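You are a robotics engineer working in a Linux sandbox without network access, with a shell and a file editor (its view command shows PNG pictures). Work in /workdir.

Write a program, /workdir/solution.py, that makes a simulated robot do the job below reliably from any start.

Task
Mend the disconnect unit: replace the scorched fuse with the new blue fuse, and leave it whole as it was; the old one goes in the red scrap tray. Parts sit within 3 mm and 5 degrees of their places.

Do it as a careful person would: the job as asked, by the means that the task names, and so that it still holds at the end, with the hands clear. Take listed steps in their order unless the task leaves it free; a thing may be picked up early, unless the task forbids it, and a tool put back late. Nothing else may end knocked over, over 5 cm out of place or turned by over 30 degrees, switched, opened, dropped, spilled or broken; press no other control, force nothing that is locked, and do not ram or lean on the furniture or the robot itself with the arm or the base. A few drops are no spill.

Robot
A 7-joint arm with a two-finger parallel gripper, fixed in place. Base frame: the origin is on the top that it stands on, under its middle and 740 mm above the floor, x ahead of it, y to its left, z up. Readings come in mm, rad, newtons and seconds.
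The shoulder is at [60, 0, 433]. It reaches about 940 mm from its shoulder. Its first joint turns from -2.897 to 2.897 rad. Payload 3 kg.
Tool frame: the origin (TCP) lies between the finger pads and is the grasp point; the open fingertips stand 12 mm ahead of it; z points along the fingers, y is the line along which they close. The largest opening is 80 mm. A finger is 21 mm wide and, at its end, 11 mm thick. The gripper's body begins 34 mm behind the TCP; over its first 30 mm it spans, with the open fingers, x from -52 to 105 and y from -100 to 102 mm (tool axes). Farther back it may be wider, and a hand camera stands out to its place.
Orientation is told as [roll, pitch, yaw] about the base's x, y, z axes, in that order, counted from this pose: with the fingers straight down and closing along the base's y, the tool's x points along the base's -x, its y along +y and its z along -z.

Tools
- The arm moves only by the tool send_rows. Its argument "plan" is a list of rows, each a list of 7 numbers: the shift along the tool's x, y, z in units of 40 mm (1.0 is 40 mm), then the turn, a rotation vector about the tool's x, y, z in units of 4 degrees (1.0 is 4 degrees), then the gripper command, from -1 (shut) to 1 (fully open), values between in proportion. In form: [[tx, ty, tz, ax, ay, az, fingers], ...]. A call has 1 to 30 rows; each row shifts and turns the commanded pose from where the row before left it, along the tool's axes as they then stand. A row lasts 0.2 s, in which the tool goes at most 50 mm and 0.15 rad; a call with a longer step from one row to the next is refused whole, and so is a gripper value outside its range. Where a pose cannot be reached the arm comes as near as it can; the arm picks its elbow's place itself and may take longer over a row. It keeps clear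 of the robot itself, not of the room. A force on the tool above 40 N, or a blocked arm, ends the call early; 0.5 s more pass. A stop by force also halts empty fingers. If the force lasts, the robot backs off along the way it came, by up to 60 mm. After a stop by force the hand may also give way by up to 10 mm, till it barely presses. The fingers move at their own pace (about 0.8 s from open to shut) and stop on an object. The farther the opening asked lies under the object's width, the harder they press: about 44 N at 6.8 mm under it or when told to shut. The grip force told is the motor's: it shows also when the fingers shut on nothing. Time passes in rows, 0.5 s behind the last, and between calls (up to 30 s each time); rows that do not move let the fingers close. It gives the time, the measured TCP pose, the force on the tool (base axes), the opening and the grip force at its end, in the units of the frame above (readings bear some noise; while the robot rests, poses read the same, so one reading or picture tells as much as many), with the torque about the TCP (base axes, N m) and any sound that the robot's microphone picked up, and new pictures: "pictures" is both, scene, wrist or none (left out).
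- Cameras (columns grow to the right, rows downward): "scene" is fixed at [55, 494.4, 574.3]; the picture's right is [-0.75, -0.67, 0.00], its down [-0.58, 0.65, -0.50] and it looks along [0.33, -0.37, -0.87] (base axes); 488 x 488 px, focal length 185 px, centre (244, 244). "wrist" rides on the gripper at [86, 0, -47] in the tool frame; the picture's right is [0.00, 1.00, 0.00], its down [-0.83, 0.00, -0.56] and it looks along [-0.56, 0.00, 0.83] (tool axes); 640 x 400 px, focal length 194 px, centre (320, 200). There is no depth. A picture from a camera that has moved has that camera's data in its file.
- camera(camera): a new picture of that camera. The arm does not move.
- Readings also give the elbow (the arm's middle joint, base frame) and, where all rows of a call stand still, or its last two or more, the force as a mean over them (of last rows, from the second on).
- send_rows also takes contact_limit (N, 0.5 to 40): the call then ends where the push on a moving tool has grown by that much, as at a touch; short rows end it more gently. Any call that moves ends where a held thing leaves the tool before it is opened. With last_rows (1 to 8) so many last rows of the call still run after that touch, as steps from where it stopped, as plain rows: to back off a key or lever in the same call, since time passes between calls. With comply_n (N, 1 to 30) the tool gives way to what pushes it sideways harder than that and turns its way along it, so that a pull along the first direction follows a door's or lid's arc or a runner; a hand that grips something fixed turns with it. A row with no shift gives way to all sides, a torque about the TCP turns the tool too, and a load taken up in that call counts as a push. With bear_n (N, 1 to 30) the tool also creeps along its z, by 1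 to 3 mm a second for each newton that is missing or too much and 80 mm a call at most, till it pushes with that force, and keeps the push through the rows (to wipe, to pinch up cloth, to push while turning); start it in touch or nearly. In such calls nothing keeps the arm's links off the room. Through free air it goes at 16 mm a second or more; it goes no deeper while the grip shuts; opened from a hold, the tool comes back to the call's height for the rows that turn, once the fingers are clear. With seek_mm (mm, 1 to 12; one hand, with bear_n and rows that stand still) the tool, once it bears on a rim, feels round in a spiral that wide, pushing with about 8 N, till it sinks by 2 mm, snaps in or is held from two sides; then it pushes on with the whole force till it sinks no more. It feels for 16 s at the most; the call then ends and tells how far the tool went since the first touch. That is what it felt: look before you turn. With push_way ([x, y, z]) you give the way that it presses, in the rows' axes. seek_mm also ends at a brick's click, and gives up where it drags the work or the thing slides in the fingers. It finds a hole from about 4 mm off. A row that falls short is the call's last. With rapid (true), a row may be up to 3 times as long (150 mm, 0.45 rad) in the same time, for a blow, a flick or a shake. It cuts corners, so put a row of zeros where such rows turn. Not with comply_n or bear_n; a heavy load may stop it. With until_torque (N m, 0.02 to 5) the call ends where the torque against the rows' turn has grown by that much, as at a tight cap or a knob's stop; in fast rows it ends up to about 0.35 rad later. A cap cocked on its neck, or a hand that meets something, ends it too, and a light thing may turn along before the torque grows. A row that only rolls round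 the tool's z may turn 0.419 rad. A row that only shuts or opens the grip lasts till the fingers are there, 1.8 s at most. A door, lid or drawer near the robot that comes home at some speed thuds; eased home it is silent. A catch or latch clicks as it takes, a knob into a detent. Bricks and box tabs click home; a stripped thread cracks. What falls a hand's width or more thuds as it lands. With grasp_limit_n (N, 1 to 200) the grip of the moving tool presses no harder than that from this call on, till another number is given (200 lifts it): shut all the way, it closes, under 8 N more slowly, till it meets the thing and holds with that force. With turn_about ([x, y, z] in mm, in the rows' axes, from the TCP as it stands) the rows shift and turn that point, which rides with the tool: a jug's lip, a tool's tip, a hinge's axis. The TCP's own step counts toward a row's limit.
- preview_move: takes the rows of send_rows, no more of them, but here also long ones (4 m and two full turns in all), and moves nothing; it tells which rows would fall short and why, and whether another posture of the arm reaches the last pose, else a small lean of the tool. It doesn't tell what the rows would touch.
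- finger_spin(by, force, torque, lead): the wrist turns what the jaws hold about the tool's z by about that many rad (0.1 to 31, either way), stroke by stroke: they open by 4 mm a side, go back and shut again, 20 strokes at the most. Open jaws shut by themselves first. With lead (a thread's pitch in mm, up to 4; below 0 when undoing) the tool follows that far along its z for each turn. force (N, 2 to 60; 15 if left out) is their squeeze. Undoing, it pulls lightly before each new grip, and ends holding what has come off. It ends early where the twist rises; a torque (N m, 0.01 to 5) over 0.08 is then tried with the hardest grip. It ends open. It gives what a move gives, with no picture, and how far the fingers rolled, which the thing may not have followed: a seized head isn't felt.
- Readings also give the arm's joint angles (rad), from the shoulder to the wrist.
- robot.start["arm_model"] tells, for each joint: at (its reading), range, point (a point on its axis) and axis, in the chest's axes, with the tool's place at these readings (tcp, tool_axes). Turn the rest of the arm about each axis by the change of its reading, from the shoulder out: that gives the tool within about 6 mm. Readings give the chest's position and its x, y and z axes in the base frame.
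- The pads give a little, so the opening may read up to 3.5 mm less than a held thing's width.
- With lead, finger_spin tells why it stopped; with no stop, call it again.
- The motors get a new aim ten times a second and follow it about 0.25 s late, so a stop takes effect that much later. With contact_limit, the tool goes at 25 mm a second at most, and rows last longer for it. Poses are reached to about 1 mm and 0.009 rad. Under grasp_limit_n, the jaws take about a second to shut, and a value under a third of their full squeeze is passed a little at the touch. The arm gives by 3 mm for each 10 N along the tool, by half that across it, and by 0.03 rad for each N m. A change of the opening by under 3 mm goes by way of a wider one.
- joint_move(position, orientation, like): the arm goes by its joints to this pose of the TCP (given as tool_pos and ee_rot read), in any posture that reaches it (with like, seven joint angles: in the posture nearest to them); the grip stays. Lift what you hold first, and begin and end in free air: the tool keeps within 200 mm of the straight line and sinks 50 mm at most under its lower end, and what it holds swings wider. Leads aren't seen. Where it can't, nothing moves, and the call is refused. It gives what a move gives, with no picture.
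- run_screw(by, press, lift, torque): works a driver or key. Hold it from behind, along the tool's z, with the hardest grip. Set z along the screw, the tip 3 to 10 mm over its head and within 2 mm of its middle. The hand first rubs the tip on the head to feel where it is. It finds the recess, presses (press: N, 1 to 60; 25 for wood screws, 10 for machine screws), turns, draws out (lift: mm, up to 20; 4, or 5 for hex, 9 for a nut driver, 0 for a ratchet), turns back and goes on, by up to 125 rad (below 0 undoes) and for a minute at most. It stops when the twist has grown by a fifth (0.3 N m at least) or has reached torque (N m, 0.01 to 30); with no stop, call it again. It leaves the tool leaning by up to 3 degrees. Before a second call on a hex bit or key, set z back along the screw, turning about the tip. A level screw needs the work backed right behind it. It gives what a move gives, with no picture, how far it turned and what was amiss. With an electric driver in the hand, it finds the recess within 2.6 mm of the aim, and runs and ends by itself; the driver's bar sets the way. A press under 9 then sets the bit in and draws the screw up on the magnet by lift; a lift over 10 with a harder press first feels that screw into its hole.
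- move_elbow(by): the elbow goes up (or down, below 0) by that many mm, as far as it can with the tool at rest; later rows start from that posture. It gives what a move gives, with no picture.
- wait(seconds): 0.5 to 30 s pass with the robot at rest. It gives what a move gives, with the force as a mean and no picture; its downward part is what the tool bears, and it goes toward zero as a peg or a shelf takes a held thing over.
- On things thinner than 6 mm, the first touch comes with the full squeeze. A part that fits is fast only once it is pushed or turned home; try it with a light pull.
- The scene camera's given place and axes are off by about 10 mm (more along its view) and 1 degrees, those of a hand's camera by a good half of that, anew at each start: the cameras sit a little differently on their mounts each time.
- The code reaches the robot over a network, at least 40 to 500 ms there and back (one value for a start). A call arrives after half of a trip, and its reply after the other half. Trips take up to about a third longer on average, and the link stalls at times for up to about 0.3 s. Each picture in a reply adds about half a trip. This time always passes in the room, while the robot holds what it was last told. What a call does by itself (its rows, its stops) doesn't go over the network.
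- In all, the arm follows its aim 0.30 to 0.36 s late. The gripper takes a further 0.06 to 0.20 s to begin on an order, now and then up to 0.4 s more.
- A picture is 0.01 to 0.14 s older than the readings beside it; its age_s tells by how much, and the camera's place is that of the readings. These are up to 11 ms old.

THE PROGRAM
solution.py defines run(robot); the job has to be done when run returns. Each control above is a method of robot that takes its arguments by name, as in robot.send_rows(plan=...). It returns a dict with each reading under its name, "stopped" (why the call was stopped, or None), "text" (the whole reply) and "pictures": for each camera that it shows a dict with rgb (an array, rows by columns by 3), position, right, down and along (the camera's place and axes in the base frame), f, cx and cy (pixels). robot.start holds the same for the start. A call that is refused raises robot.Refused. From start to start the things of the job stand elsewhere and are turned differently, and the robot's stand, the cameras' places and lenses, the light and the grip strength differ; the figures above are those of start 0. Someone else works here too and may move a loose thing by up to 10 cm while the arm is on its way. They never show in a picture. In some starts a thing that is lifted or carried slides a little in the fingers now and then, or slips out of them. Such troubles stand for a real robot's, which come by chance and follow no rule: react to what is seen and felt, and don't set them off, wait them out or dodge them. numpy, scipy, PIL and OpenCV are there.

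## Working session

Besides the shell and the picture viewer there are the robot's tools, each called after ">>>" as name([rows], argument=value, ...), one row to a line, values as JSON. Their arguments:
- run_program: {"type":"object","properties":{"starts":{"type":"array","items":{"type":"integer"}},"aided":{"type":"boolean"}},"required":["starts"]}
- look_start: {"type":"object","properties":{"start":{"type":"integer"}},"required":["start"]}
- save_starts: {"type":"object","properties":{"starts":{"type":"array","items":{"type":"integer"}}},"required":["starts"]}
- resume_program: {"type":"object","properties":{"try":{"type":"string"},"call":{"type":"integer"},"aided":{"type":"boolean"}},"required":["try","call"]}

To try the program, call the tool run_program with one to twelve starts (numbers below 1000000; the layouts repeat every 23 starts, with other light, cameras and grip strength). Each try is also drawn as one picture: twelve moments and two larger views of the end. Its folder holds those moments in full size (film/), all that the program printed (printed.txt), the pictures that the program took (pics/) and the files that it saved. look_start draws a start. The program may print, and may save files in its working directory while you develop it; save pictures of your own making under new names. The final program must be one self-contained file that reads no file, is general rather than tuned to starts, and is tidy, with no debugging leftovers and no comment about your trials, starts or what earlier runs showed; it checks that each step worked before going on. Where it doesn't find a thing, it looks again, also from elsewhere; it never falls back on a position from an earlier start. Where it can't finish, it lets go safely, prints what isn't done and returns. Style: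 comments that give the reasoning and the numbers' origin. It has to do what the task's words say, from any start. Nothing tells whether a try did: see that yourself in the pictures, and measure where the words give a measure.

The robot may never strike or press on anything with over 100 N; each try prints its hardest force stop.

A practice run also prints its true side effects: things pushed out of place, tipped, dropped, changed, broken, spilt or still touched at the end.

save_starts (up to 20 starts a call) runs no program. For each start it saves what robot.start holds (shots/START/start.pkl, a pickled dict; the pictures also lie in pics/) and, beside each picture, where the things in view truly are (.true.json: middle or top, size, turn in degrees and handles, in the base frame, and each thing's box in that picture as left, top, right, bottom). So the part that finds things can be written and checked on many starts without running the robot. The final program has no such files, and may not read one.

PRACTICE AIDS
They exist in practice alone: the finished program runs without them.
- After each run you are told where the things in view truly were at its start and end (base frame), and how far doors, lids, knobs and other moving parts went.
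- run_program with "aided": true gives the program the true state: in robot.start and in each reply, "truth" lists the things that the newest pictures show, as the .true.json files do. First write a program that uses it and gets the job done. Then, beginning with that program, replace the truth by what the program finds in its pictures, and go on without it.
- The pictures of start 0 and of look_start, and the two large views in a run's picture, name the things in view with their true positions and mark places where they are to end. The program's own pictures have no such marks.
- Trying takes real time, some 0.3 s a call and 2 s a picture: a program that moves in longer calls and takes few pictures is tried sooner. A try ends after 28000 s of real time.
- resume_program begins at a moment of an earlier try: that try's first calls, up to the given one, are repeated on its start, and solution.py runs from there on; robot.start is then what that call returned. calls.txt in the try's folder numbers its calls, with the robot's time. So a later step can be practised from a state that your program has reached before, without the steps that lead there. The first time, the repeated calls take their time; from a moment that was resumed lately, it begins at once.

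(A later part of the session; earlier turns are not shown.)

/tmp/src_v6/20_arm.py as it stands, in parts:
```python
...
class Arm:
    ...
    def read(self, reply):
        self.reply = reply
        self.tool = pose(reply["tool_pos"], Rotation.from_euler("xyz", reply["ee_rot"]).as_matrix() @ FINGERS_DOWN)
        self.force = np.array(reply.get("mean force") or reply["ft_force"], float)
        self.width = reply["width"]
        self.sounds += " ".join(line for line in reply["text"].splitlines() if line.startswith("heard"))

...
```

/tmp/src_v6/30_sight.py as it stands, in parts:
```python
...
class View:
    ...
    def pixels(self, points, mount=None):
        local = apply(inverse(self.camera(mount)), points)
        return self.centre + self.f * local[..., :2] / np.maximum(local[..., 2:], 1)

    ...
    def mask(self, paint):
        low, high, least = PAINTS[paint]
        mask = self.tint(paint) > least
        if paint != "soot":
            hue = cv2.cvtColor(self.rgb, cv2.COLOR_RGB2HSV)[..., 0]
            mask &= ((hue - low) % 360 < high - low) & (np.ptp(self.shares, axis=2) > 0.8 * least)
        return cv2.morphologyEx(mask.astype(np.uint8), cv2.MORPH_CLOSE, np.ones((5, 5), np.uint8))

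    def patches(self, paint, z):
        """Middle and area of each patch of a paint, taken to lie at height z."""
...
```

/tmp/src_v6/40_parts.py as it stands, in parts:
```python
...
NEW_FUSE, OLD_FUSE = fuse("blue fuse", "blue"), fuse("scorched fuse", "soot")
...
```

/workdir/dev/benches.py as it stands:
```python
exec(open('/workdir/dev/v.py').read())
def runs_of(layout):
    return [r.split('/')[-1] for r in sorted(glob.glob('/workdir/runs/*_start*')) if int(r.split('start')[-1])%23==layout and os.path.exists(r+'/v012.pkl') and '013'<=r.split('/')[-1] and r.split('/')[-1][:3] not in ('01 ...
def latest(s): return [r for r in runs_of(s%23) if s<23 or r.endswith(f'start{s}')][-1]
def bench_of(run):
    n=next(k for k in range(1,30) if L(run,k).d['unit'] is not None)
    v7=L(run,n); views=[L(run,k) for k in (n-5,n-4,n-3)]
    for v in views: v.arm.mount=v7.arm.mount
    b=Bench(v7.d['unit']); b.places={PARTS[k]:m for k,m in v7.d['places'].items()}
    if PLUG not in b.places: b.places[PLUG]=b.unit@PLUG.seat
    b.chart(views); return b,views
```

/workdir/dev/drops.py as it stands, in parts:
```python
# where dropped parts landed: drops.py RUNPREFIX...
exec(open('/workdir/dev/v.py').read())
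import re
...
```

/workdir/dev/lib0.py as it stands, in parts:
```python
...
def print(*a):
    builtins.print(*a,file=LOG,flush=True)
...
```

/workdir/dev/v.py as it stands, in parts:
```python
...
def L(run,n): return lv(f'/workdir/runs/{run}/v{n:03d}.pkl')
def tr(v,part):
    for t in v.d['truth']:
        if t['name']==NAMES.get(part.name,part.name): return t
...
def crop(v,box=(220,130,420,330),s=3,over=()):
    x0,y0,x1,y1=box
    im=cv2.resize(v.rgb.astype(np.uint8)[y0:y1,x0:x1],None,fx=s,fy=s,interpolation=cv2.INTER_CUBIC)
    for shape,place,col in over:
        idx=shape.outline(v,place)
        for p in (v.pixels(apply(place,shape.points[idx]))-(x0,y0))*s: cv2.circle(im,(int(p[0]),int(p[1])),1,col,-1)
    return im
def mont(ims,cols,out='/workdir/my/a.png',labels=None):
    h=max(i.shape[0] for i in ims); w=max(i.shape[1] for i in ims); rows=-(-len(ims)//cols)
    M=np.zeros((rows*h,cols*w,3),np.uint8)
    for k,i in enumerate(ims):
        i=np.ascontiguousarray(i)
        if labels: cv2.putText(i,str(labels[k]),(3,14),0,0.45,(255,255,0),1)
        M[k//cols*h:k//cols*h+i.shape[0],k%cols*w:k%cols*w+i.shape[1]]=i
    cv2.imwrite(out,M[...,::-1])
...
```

```bash
cd /workdir; awk '/^038_start68/,/^038_start73/' /tmp/s.txt | cut -c1-170
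```

```text
038_start68 1793.9 c541  end; real 2892 cpu 551
       88.8 c22  INJECT service plug [-50.34 1.04 0. ] [ 2.63 -33.9 0. ] 108.94886714504773
      158.0 c40  find_fallen support 0.33
      158.0 c40  -> at [59. -6. 65.] False
      172.2 c43  find_fallen support 0.79
      172.2 c43  -> at [ 23. 22. 133.] [53.6 1.3 52.1 0.3 0.5 -5. ] truth-est [-0. -0.1 1.9] yaw 0.0
      279.3 c80  INJECT scorched fuse [-4.56 20.35 0. ] [22.9 -0.43 0. ] 94.18738141782292
      354.9 c98  find_fallen support 0.60
      354.9 c98  -> at [-27. 33. 36.] [-26.6 48.7 31.4 116.6 -0.9 -0.2] truth-est [-0. 0.2 1.8] yaw 0.8 tilt 78 vs 117
      387.2 c103 -> cost 33 w 50.0 spare 18 roll 0 tool in part [ 0. 17.6 6.4 -88.4 88.4 54.6]
     DROP scorched fuse at  397.8 c107 w 0.0 z 108.2
      400.5 c108 Mishap('the scorched fuse slipped out of the fingers')
      461.6 c120 find_fallen support 0.69
      461.6 c120 -> at [-39. 34. 34.] [-37.2 16.5 20.4 -82.3 -6. 5.4] truth-est [ 0.3 -0.6 0.3] yaw -0.3 tilt 81 vs 82
      502.8 c123 -> cost 32 w 50.0 spare 18 roll 0 tool in part [ -0. -16.5 17.4 63.7 63.7 -72.7]
      513.2 c127 scorched fuse False hold [ 15.2  -0.    3.6 -63.9 -63.9  72.6] truth-est [ 0.4 -0.7
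      631.9 c179 INJECT lid [-12.85 3.14 0. ] [-1.87 -0.48 0. ] 95.33364193410358
      708.3 c200 find_fallen support 0.99
      708.3 c200 -> at [-239. 212. 11.] [-171.3 246.8 0. -0. 0. 54.9] truth-est [ 0.4 0. -0. ] yaw 0.1
     DROP service plug at  790.1 c233 w 0.1 z 108.4
      792.6 c234 Mishap('the service plug slipped out of the fingers')
      836.6 c243 find_fallen support 0.97
      836.6 c243 -> at [199. 37. 21.] [197. 37.4 0. 0. 0. -0.8] truth-est [ 0.3 -0.2 0. ] yaw -0.2
      864.2 c249 INJECT service plug [40.69 25.3 0. ] [5.43 1.86 0. ] 107.18738944120982
      922.7 c264 find_fallen support 0.83
      922.7 c264 -> at [255. 79. 14.] [261.6 48.5 16. -89.4 -12.2 12.2] truth-est [0. 0. 0.5] yaw -1.6 tilt 96 vs 90
      946.0 c268 -> cost 70 w 52.0 spare 18 roll 0 tool in part [ 0. -17.4 24.3 43.4 -43.4 82.2]
      957.0 c272 service plug False hold [-10.9   0.    8.6 -43.4  43.4 -82.2] truth-est [0.2 0.2 0
      989.0 c280 -> True [-228. 387.6 33.3 29.5 -29.5 86.4] lean 38 left at 18
     1060.9 c302 find_fallen support 0.00
     1060.9 c302 -> at [-198. 418. 34.] False
     1087.6 c314 find_fallen support 0.00
     1087.6 c314 -> at [-227. 406. 26.] False
     1161.2 c335 find_fallen support 0.00
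     1161.2 c335 -> at [-205. 417. 38.] False
     1187.5 c347 find_fallen support 0.00
     1187.5 c347 -> at [-227. 406. 26.] False
     1261.1 c368 find_fallen support 0.00
     1261.1 c368 -> at [-227. 406. 26.] False
     1339.3 c391 find_fallen support 0.00
     1339.3 c391 -> at [-201. 420. 33.] False
     1368.2 c404 find_fallen support 0.00
     1368.2 c404 -> at [-227. 406. 26.] False
     1470.6 c431 find_fallen support 0.00
     1470.6 c431 -> at [-200. 419. 33.] False
     1499.4 c444 find_fallen support 0.00
     1499.4 c444 -> at [-227. 406. 26.] False
     1581.4 c469 find_fallen support 0.00
     1581.4 c469 -> at [-204. 412. 44.] False
     1606.2 c480 find_fallen support 0.00
     1606.2 c480 -> at [-227. 406. 26.] False
     1690.2 c509 find_fallen support 0.00
     1690.2 c509 -> at [-227. 406. 26.] False
     1720.5 c522 find_fallen support 0.00
     1720.5 c522 -> at [ -0. 147. 36.] False
     1789.8 c540 find_fallen support 0.00
     1789.8 c540 -> at [-227. 406. 26.] False
038_start69 1211.2 c276  end; real 2653 cpu 611
       92.6 c24  INJECT service plug [42.06 70.13 0. ] [25.16 5.18 0. ] 123.60535389468039
      155.8 c42  find_fallen support 0.87
      155.8 c42  -> at [172. 2. 15.] [ 166.5 -25.5 21.7 -107.2 12.1 -8.6] truth-est [0.5 0.7 0.1] yaw -1.3 tilt 109 vs 108
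      177.3 c48  -> cost 148 w 52.0 spare 10 roll 0 tool in part [ -0. -9.1 20.8 82.1 -82.1 60. ]
      187.7 c52  service plug False hold [-22.5   0.   30.1 -82.   82.  -60.1] truth-est [0.1 0.7 0
      276.5 c74  find_fallen support 0.85
      276.5 c74  -> at [349. 63. 13.] [ 349.1 90.5 22. -2.3 -145.1 104.2] truth-est [0.4 0.2 1.2] yaw 1.0 tilt 109 vs 109
      294.2 c77  -> cost 66 w 52.0 spare 18 roll 0 tool in part [ -0. -7.8 20.7 57.6 57.6 -76. ]
      304.7 c81  service plug False hold [ 17.2   0.   26.4 -57.5 -57.5  76.1] truth-est [ 0.3 -0. 
      330.2 c91  -> True [243.6 361.8 24.1 29.4 50.9 -54.9] lean 56 left at 18
      388.8 c104 find_fallen support 0.94
      388.8 c104 -> at [243. 360. 25.] [243.5 361.7 0. 0. 0. 30.1] truth-est [ 0.3 -0.2 0. ] yaw -0.1
      412.1 c110 INJECT lid [14.94 27.6 0. ] [ 1.23 -3.64 0. ] 111.01538509749848
      470.9 c125 find_fallen support 0.96
      470.9 c125 -> at [-33. 16. 60.] [ 29. -27.9 46.4 4.7 0.3 -8.2] truth-est [-0.1 -0. 0.6] yaw 0.1 tilt 5 vs 5
      569.2 c158 INJECT blue fuse [-10.63 -8.2 0. ] [-49.89 -8.4 0. ] 91.42464810775829
      636.5 c173 find_fallen support 0.82
      636.5 c173 -> at [160. 4. 27.] [166.6 22. 15.9 87.5 -12.5 -25.1] truth-est [ 0.7 -1.4 0.4] yaw 0.3 tilt 90 vs 87
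      665.4 c176 -> cost 78 w 50.0 spare 10 roll 0 tool in part [ 0. 17.3 19.6 -58.9 58.9 75.3]
     DROP blue fuse at  675.5 c180 w 0.0 z 104.7
      678.1 c181 Mishap('the blue fuse slipped out of the fingers')
      739.3 c194 find_fallen support 0.00
      739.3 c194 -> at [159. 8. 87.] False
      793.3 c201 find_fallen support 0.00
      793.3 c201 -> at [143. -46. 14.] False
      801.0 c204 find_fallen support 0.00
      801.0 c204 -> at [159. 8. 87.] False
      863.2 c215 find_fallen support 0.00
      863.2 c215 -> at [159. 8. 87.] False
      922.6 c226 find_fallen support 0.00
      922.6 c226 -> at [159. 8. 87.] False
     1032.0 c246 find_fallen support 0.00
     1032.0 c246 -> at [159. 8. 87.] False
     1086.2 c253 find_fallen support 0.00
     1086.2 c253 -> at [159. 8. 87.] False
     1148.2 c264 find_fallen support 0.00
     1148.2 c264 -> at [159. 8. 87.] False
     1207.5 c275 find_fallen support 0.00
     1207.5 c275 -> at [159. 8. 87.] False
038_start72 765.7 c238  end; real 1608 cpu 231
     DROP blue fuse at  201.3 c62  w 0.1 z 90.7
      203.6 c63  Mishap('the blue fuse slipped out of the fingers')
      258.6 c72  find_fallen support 0.84
      258.6 c72  -> at [72. 25. 64.] [ 87.1 12.2 51.7 -83.8 -38.6 39. ] truth-est [-0.3 -0.2 0.4] yaw 0.3 tilt 90 vs 90
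      285.1 c77  -> cost 69 w 50.0 spare 18 roll 0 tool in part [ 0. -18.9 14.9 43.3 -43.3 82.2]
      295.1 c81  blue fuse False hold [ -0.1  -0.   -2.1 -43.2  43.2 -82.3] truth-est [ 0.4 -0.5
      330.0 c93  -> True [-342. -52. 27.8 0. -26.8 0. ] lean 27 left at 29
     STOP  332.4 c94  blue fuse
      335.1 c95  Mishap('the arm was stopped on its way')
     STOP  337.0 c96  blue fuse
      339.9 c97  Mishap('the arm was stopped on its way')
     STOP  342.0 c98  blue fuse
      344.9 c99  Mishap('the arm was stopped on its way')
     STOP  348.2 c101 blue fuse
      351.0 c102 Mishap('the arm was stopped on its way')
     STOP  354.5 c104 blue fuse
      357.4 c105 Mishap('the arm was stopped on its way')
     STOP  360.8 c107 blue fuse
      363.8 c108 Mishap('the arm was stopped on its way')
     STOP  372.3 c112 blue fuse
      375.9 c113 Mishap('the arm was stopped on its way')
      432.0 c123 find_fallen support 0.89
      432.0 c123 -> at [-325. -50. 18.] [-324.8 -52. 0. -0. -0. -89.5] truth-est [ 0. -0.1 0. ] yaw -0.6
      558.7 c173 INJECT service plug [ 15.68 -22.55 0. ] [ 5.18 -1.83 0. ] 131.57178752154465
      608.1 c189 find_fallen support 0.88
      608.1 c189 -> at [-166. -2. 32.] [-185.1 -23.6 28.6 -43.9 90.2 38.4] truth-est [0.4 0.3 0.6] yaw -0.9 tilt 99 vs 98
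      628.7 c192 -> cost 63 w 14.0 spare 18 roll 0.2 tool in part [-25.3 -0. 46.2 0. -63.3 0. ]
      639.4 c196 service plug False hold [-29.6   0.   -5.1   0.   63.4   0. ] truth-est [-0.5  1.3
      669.3 c204 -> True [-198.8 -88. 55.6 0. -49.1 -0. ] lean 49 left at 14
      703.3 c215 find_fallen support 1.00
      703.3 c215 -> at [-181. -86. 33.] [-187. -85.7 0. 0. -0. 1.7] truth-est [ 0.1 -0.3 0. ] yaw 0.3
038_start73 706.5 c205  end; real 1385 cpu 188
```

```bash
cd /workdir; awk '$1>=305 && $1<=440' runs/038_start72/log.txt | cut -c1-250 | head -60; awk '/^038_start64/,/^038_start65/' /tmp/s.txt | cut -c1-170; awk '$1>=675 && $1<=805' runs/038_start69/log.txt | grep "view\|locate\|-> at" | cut -c1-70
```

```text
 307.1 c84       straighten 2.39 -> 0.04 True 7.0s [ 0.82  0.39  0.13  2.26 -2.39 -0.04 -0.02] [ 0.6 -0.5 -0.3  0.2  0.1  0. ]
 316.9 c87       set_down
 322.8 c89         ! stopped in row 12: the force on the tool changed by as much as was asked; the commanded pose now lies on the r [] F [0.3 0.2 0.3] w 48.9 z 28.2
 322.8 c89         release
 330.0 c93         -> True [-342.   -52.    27.8    0.   -26.8    0. ] lean 27 left at 29
 330.0 c93   survey
 332.4 c94     ! None ['out of reach, approached as far as the arm can: row 4 (row 4: joint 4 at its end (1 is at the shoulder); short by 37.0 mm and 0.052 rad)'] F [0.3 1.2 0.2] w 68.2 z 176.8
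 335.1 c95     EXC Mishap('the arm was stopped on its way')
 335.1 c95   survey
 337.0 c96     ! None ['out of reach, approached as far as the arm can: row 3 (row 3: joint 4 at its end (1 is at the shoulder); short by 4.0 mm and 0.0 rad)'] F [ 0.1 -0.1 -0.2] w 68.2 z 175.2
 339.9 c97     EXC Mishap('the arm was stopped on its way')
 339.9 c97   survey
 342.0 c98     ! None ['out of reach, approached as far as the arm can: row 4 (row 4: joint 4 at its end (1 is at the shoulder); short by 31.0 mm and 0.035 rad)'] F [ 0.5 -0.5 -0.1] w 68.2 z 183.1
 344.9 c99     EXC Mishap('the arm was stopped on its way')
 344.9 c99   survey
 346.1 c100    view 25 drift 0.00 miss [ 0.8 -0.4  0.6 -0.1 -0.1 -0.1]
 348.2 c101    ! None ['out of reach, approached as far as the arm can: row 4 (row 4: joint 4 at its end (1 is at the shoulder); short by 35.0 mm and 0.052 rad)'] F [ 0.5  0.7 -0.6] w 68.2 z 177.5
 351.0 c102    EXC Mishap('the arm was stopped on its way')
 351.0 c102  survey
 352.2 c103    view 26 drift 0.00 miss [-1.7 -0.8 -0.4 -0.2 -0.3 -0.4]
 354.5 c104    ! None ['out of reach, approached as far as the arm can: row 4 (row 4: joint 4 at its end (1 is at the shoulder); short by 32.0 mm and 0.035 rad)'] F [ 0.2 -0.2  0.1] w 68.2 z 183.6
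 357.4 c105    EXC Mishap('the arm was stopped on its way')
 357.4 c105  survey
 358.6 c106    view 27 drift 0.00 miss [ 0.7  0.4  0.6 -0.1 -0.2  0.1]
 360.8 c107    ! None ['out of reach, approached as far as the arm can: row 4 (row 4: joint 4 at its end (1 is at the shoulder); short by 31.0 mm and 0.035 rad)'] F [ 0.  -0.9 -0.3] w 68.2 z 183.4
 363.8 c108    EXC Mishap('the arm was stopped on its way')
 363.8 c108  survey
 365.0 c109    view 28 drift 0.00 miss [ 0.3 -0.5  0.9 -0.3 -0.2 -0.3]
 372.3 c112    ! None ["out of reach, approached as far as the arm can: row 2 (row 2: the arm would meet the robot's body; short by 22.0 mm and 0.07 rad)"] F [ 0.2 -0.1  0. ] w 68.2 z 320.0
 375.9 c113    EXC Mishap('the arm was stopped on its way')
 375.9 c113  survey
 377.1 c114    view 29 drift 0.00 miss [ 0.5 -1.9 -0.  -0.  -0.1 -0.2]
 387.8 c117    straighten 1.87 -> 0.29 True 7.5s [-0.73 -1.44  1.35  2.03  1.38  1.72 -2.7 ] [-0.  -0.1 -0.9  0.1 -0.1 -0.1]
 389.6 c118    view 30 drift 0.31 miss [ 1.2 -0.7  1.1 -0.  -0.1 -0.1]
 389.6 c118    -> 
 389.6 c118  locate blue fuse
 427.1 c121    view 31 drift 0.13 miss [ 0.5 -0.6  0.4  0.1 -0.2  0.1]
 429.4 c122    view 32 drift 0.24 miss [-0.   0.6 -0.3  0.1 -0.1  0.1]
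 432.0 c123    view 33 drift 0.20 miss [-0.2 -0.   0.4  0.1 -0.1  0.2]
 432.0 c123    find_fallen support 0.89
 432.0 c123    -> at [-325.  -50.   18.] [-324.8  -52.     0.    -0.    -0.   -89.5] truth-est [ 0.  -0.1  0. ] yaw -0.6
 432.0 c123  take blue fuse
 432.0 c123    approach blue fuse
038_start64 1925.9 c478  end; real 3396 cpu 830
      172.4 c50  INJECT scorched fuse [41.06 69.7 0. ] [ 18.31 -22.35 0. ] 91.93417579998165
      250.7 c69  find_fallen support 0.76
      250.7 c69  -> at [ 22. -25. 53.] [ 17.8 -33. 46.7 -131.4 -48.5 -4.5] truth-est [ 1. -0.6 -0.3] yaw -0.3 tilt 135 vs 140
      292.1 c72  -> cost 44 w 50.0 spare 5 roll 0 tool in part [ -0. -21.3 5.3 105.9 105.9 -35.7]
      301.4 c76  Mishap('the fingers missed the scorched fuse')
      363.4 c89  find_fallen support 0.47
      363.4 c89  -> at [ 15. -26. 41.] False
      398.2 c92  find_fallen support 0.76
      398.2 c92  -> at [ 15. -24. 35.] [ 18.3 -33.2 46.7 -130.3 -48.2 -3.5] truth-est [ 0.8 -0.6 0. ] yaw -0.3 tilt 135 vs 139
      439.4 c96  -> cost 45 w 50.0 spare 5 roll 0 tool in part [ -0. -21.6 5.8 105. -105. 36.7]
      448.7 c100 Mishap('the fingers missed the scorched fuse')
      520.1 c115 find_fallen support 0.59
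      520.1 c115 -> at [ 15. -24. 34.] [ 25. -36.1 32.3 -79.3 -38.4 16.4] truth-est [ 1. -2.9 1.2] yaw -0.7 tilt 135 vs 88
      570.0 c117 -> cost 43 w 30.0 spare 10 roll 0 tool in part [ 14.5 -24. 15. 85.7 32.3 32.3]
     DROP scorched fuse at  574.7 c119 w 0.0 z 72.1
      583.7 c123 Mishap('the fingers missed the scorched fuse')
      641.2 c133 find_fallen support 0.62
      641.2 c133 -> at [ 13. -23. 38.] [ 23.6 -34.3 34.8 -87.6 -37.8 19. ] truth-est [ 0.5 -2.5 0.1] yaw -0.9 tilt 127 vs 95
      684.5 c135 -> cost 38 w 30.0 spare 10 roll 0 tool in part [ 9. -21.8 15. 88.8 17.5 17.5]
      702.2 c140 Mishap('the fingers missed the scorched fuse')
      759.5 c150 find_fallen support 0.71
      759.5 c150 -> at [ 13. -22. 38.] [ 22.7 -32.5 43.8 -115.9 -37.3 23.9] truth-est [ 0.7 -1.2 0.5] yaw 0.1 tilt 122 vs 120
      801.6 c153 -> cost 46 w 50.0 spare 5 roll 0 tool in part [ -0. -22.8 9.7 98.6 98.6 -44.3]
      812.4 c157 scorched fuse False hold [ 22.4   0.   11.8 -98.8 -98.8  44.1] truth-est [-0.2 -1.2
      849.0 c171 -> cost 9 w 26.0 spare 18 roll 0 tool in part [ -2.2 0. 25.9 -0. -11.5 -0. ]
     DROP blue fuse at  860.1 c175 w 0.0 z 95.9
      862.7 c176 Mishap('the blue fuse slipped out of the fingers')
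      925.7 c189 find_fallen support 0.82
      925.7 c189 -> at [375. -30. 25.] [359.7 -19.6 13. 83.5 39.6 39.6] truth-est [ 1.1 -0. 0.9] yaw 0.1 tilt 90 vs 90
      952.4 c191 -> cost 156 w 50.0 spare 18 roll 0 tool in part [ -0. 16.1 6.9 -77.6 -77.6 -63.5]
      963.3 c195 blue fuse False hold [-11.5   0.    7.3  77.8  77.8  63.4] truth-est [-0.1  0.4
     1055.8 c221 find_fallen support 0.88
     1055.8 c221 -> at [124. 154. 24.] [105.3 152.4 13. 69. 69.8 69.8] truth-est [ 0.2 -0. 0.8] yaw 0.2 tilt 90 vs 90
     1075.0 c223 -> cost 66 w 50.0 spare 18 roll 0 tool in part [ 0. 16.8 26.8 -43.4 -43.4 -82.2]
     1086.1 c227 blue fuse False hold [-12.2  -0.   -6.5  43.3  43.3  82.2] truth-est [ 0.1 -1.6
     1112.6 c236 -> True [-493.3 -40. 32.7 0. -41.2 -0. ] lean 41 left at 14
     1187.8 c253 find_fallen support 0.82
     1187.8 c253 -> at [-480. -39. 18.] [-477.5 -39.8 0. -0. -0. 90.1] truth-est [ 0.9 -0.2 -0. ] yaw -0.3
     DROP lid at 1356.0 c315 w 0.0 z 95.7
     1358.7 c316 Mishap('the lid slipped out of the fingers')
     1421.8 c329 find_fallen support 0.00
     1421.8 c329 -> at [-289. -29. 87.] False
     1491.6 c345 find_fallen support 1.00
     1491.6 c345 -> at [-353. 9. 12.] [-286.6 -26.3 0. -0. -0. -0.5] truth-est [-0.7 -0. -0. ] yaw 0.3
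     1567.5 c373 INJECT service plug [-56.66 54.43 0. ] [ 28.77 -12.5 0. ] 123.36004902009066
     1630.0 c392 find_fallen support 0.83
     1630.0 c392 -> at [273. -4. 11.] [265.3 23.1 20.7 103.7 11.4 9.2] truth-est [-0.4 -1.1 0.1] yaw 1.1 tilt 109 vs 104
     1652.5 c396 -> cost 76 w 40.0 spare 18 roll 0 tool in part [ -0. 14.2 1.5 -54.2 54.2 77.7]
     1663.6 c400 service plug False hold [ -3.    0.   25.2  54.2 -54.2 -77.7] truth-est [-0.1 -0.6
     1737.0 c419 find_fallen support 0.83
     1737.0 c419 -> at [337. 78. 17.] [351.3 98.4 23.4 107.8 -28.7 -18. ] truth-est [-0.5 -1.3 -0.1] yaw -1.2 tilt 109 vs 111
     1758.0 c422 -> cost 67 w 52.0 spare 18 roll 0 tool in part [ -0. 7.9 20.4 -59.2 59.2 75.2]
     1769.3 c426 service plug False hold [ 18.2   0.   26.   59.2 -59.2 -75.2] truth-est [-0.1 -1.2
     1800.2 c436 -> True [-460.2 -40. 25.2 -0. 58.5 0. ] lean 59 left at 18
     1861.6 c454 find_fallen support 0.95
     1861.6 c454 -> at [-466. -37. 25.] [-463.2 -37.7 0. 0. -0. -90.1] truth-est [-0.8 -0.2 0. ] yaw -0.0
     slide service plug: (-1,16,0) (-1,20,0)
038_start65 1325.0 c313  end; real 3004 cpu 820
 689.0 c186    view 55 drift 0.05 miss [-0.6 -0.3  0.7  0.2 -0.2 -0.1]
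 694.4 c188    view 56 drift 0.05 miss [ 0.  -0.1  0.3  0.   0.  -0.1]
 697.3 c189    view 57 drift 0.08 miss [ 0.2  0.2  0.1  0.   0.  -0.1]
 697.3 c189  locate blue fuse
 734.6 c192    view 58 drift 0.07 miss [ 0.1  2.  -0.5  0.1  0.1  0.1]
 736.9 c193    view 59 drift 0.09 miss [ 1.4 -0.3  1.6  0.1  0.1  0.1]
 739.3 c194    view 60 drift 0.05 miss [ 1.6 -0.3  0.4  0.1  0.1  0.1]
 739.3 c194    -> at [159.   8.  87.] False 
 745.8 c195    view 61 drift 0.13 miss [-0.1 -0.7  0.1  0.1  0.1  0.1]
 751.2 c197    view 62 drift 0.02 miss [-0.8 -1.3  0.3 -0.1  0.  -0.1]
 754.1 c198    view 63 drift 0.21 miss [-0.2 -0.3  0.7 -0.1  0.  -0.1]
 754.1 c198  locate blue fuse
 788.5 c199    view 64 drift 0.15 miss [ 1.5  0.6 -0.7 -0.1  0.  -0. ]
 790.8 c200    view 65 drift 0.13 miss [ 0.9 -0.5  0.4 -0.1  0.  -0. ]
 793.3 c201    view 66 drift 0.14 miss [ 0.9  0.3  1.  -0.1 -0.   0. ]
 793.3 c201    -> at [143. -46.  14.] False 
 793.3 c201  locate blue fuse
 796.3 c202    view 67 drift 0.16 miss [ 0.2  0.2  0.6 -0.1 -0.   0. ]
 798.5 c203    view 68 drift 0.12 miss [ 0.4 -1.6  0.5 -0.1 -0.   0. ]
 801.0 c204    view 69 drift 0.12 miss [ 0.  -0.1  0.7 -0.1 -0.   0. ]
 801.0 c204    -> at [159.   8.  87.] False 
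```

```bash
cd /workdir; cat > /tmp/a.py <<'E'
exec(open('/workdir/dev/v.py').read())
ims=[];labs=[]
for n in (55,56,57,58,59,60,64,65,66):
    v=L('038_start69',n); t=tr(v,NEW_FUSE); c=np.array([167,535,15.])
    p=v.pixels(c).astype(int); x0,y0=np.clip(p[0]-40,0,560),np.clip(p[1]-30,0,340)
    im=crop(v,(x0,y0,x0+80,y0+60),4); m=cv2.resize(v.mask('blue')[y0:y0+60,x0:x0+80]*255,None,fx=1,fy=1)
    im[-60:,-80:]=m[...,None]; ims.append(im); labs.append(n)
    print(n,t and (t['tilt'],t['centre']),[(a.round(),round(b)) for a,b in v.patches('blue',30) if np.linalg.norm(a-c[:2])<60])
mont(ims,3,labels=labs)
E
OMP_NUM_THREADS=1 python /tmp/a.py
```

```text
55 (180, [167.0, 535.0, 15.0]) [(array([170., 516.]), 91)]
56 (180, [167.0, 535.0, 15.0]) []
57 (180, [167.0, 535.0, 15.0]) [(array([179., 518.]), 296)]
58 (180, [167.0, 535.0, 15.0]) [(array([169., 518.]), 39)]
59 (180, [167.0, 535.0, 15.0]) [(array([151., 544.]), 85)]
60 (180, [167.0, 535.0, 15.0]) []
64 (180, [167.0, 535.0, 15.0]) [(array([183., 524.]), 182)]
65 (180, [167.0, 535.0, 15.0]) [(array([176., 519.]), 200)]
66 (180, [167.0, 535.0, 15.0]) []
```

View /workdir/my/a.png

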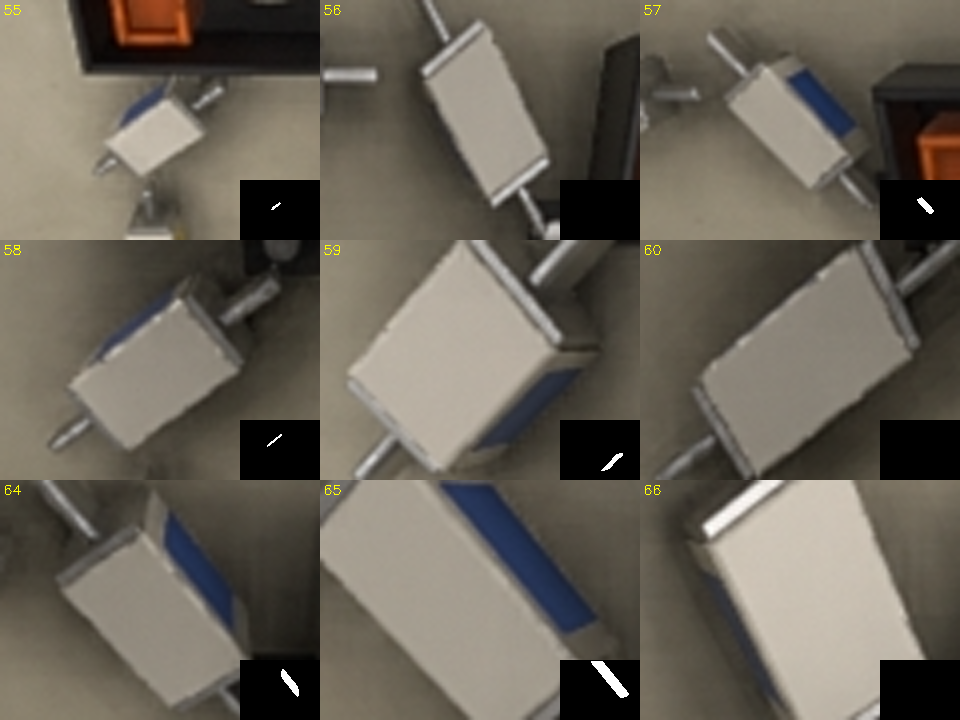

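```bash
cd /workdir; cat dev/ff.py; (OMP_NUM_THREADS=1 timeout 500 python dev/plans.py NEW_FUSE 180 0 0 1 6 12 > /tmp/p1.txt 2>&1 & OMP_NUM_THREADS=1 timeout 500 python dev/plans.py PLUG 180 0 0 1 6 12 > /tmp/p2.txt 2>&1; wait); cat /tmp/p1.txt /tmp/p2.txt
```

```text
# offline test of the fallen finder on all logged locates: ff.py RUNPREFIX...
exec(open('/workdir/dev/v.py').read())
import time,re
def cases(prefixes):
    for pre in prefixes:
        for run in sorted(glob.glob(f'/workdir/runs/{pre}*')):
            lines=open(run+'/log.txt').read().splitlines(); seen=set()
            for i,l in enumerate(lines):
                m=re.search(r'c\d+ +locate (.*)',l)
                if not m: continue
                ns=[int(x) for k in lines[i+1:i+4] for x in re.findall(r'view (\d+)',k)]
                at=next((re.search(r'-> at \[(.*?)\]',k) for k in lines[i+1:i+7] if '-> at' in k),None)
                if len(ns)==3 and at: yield run.split('/')[-1],ns,PARTS[m.group(1)],np.array(at.group(1).split(),float)
def screens(v,part): 
    b=Bench(v.d['unit']); b.places={PARTS[k]:m for k,m in v.d['places'].items()}; return b
if __name__=='__main__':
  for run,ns,part,at in cases(sys.argv[1:]):
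    vs=[L(run,n) for n in ns]
    for v in vs: b=screens(v,part)
    spot=apply(b.unit,at); T=tr(vs[-1],part) or tr(vs[0],part)
    t=time.time(); pl=part.find_fallen(vs,lambda p:within(140,spot)(p) and b.covers(p) and b.known_gap(p)>3)
    print(run,ns[0],part.name[:8],'d%3.0f'%(np.linalg.norm((T['centre']-spot)[:2]) if T else -1),'' if pl is None or not T else f"m {part.shape.merit(vs,pl):.2f} {(np.array(T['centre'])-apply(pl,part.middle)).round(1)} tilt {np.degrees(lean_of(pl)):.0f}/{T['tilt']}",'%.0fs'%(time.time()-t),flush=True)
0 | c120 w26 g0.00c s0.00 >180 at[132. 116.] 2s | c120 w26 g0.00c s0.00 >180 at[132. 116.] 3s | c120 w26 g0.00c s0.00 >180 at[132. 116.] 4s | c120 w26 g0.00c s0.00 >180 at[132. 116.] 5s
1 | c121 w26 g0.00c s0.00 >180 at[ 12. 140.] 2s | c122 w26 g0.00c s0.00 >180 at[ 12. 140.] 3s | c122 w26 g0.00c s0.00 >180 at[ 12. 140.] 4s | c122 w26 g0.00c s0.00 >180 at[ 12. 140.] 5s
6 | c122 w26 g0.00c s0.00 >180 at[ 12. 128.] 3s | c120 w26 g0.00c s0.00 >180 at[ 12. 128.] 3s | c120 w26 g0.00c s0.00 >180 at[ 12. 128.] 4s | c120 w26 g0.00c s0.00 >180 at[ 12. 128.] 5s
12 | c121 w26 g0.00c s0.00 >180 at[ 96. 188.] 2s | c120 w26 g0.00c s0.00 >180 at[ 96. 188.] 3s | c120 w26 g0.00c s0.00 >180 at[ 96. 188.] 4s | c120 w26 g0.00c s0.00 >180 at[ 96. 188.] 5s
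0 | c141 w52 g0.00c s0.00 >180 at[132. 176.] 3s | c140 w52 g0.00c s0.00 >180 at[132. 176.] 5s | c140 w52 g0.00c s0.00 >180 at[132. 176.] 6s | c140 w52 g0.00c s0.00 >180 at[132. 176.] 8s
1 | c140 w52 g0.00c s0.00 >180 at[204.  32.] 3s | c140 w52 g0.00c s0.00 >180 at[204.  32.] 5s | c140 w52 g0.00c s0.00 >180 at[204.  32.] 6s | c140 w52 g0.00c s0.00 >180 at[204.  32.] 7s
6 | c145 w32 g0.20c s0.90 >117 at[194. 218.] 4s | c38 w14 g0.60c s0.97 >0 at[-12. 260.] 5s
12 | c141 w52 g0.00c s0.00 >180 at[216.  32.] 3s | c141 w52 g0.00c s0.00 >180 at[216.  32.] 5s | c141 w52 g0.00c s0.00 >180 at[216.  32.] 7s | c141 w52 g0.00c s0.00 >180 at[216.  32.] 9s
```

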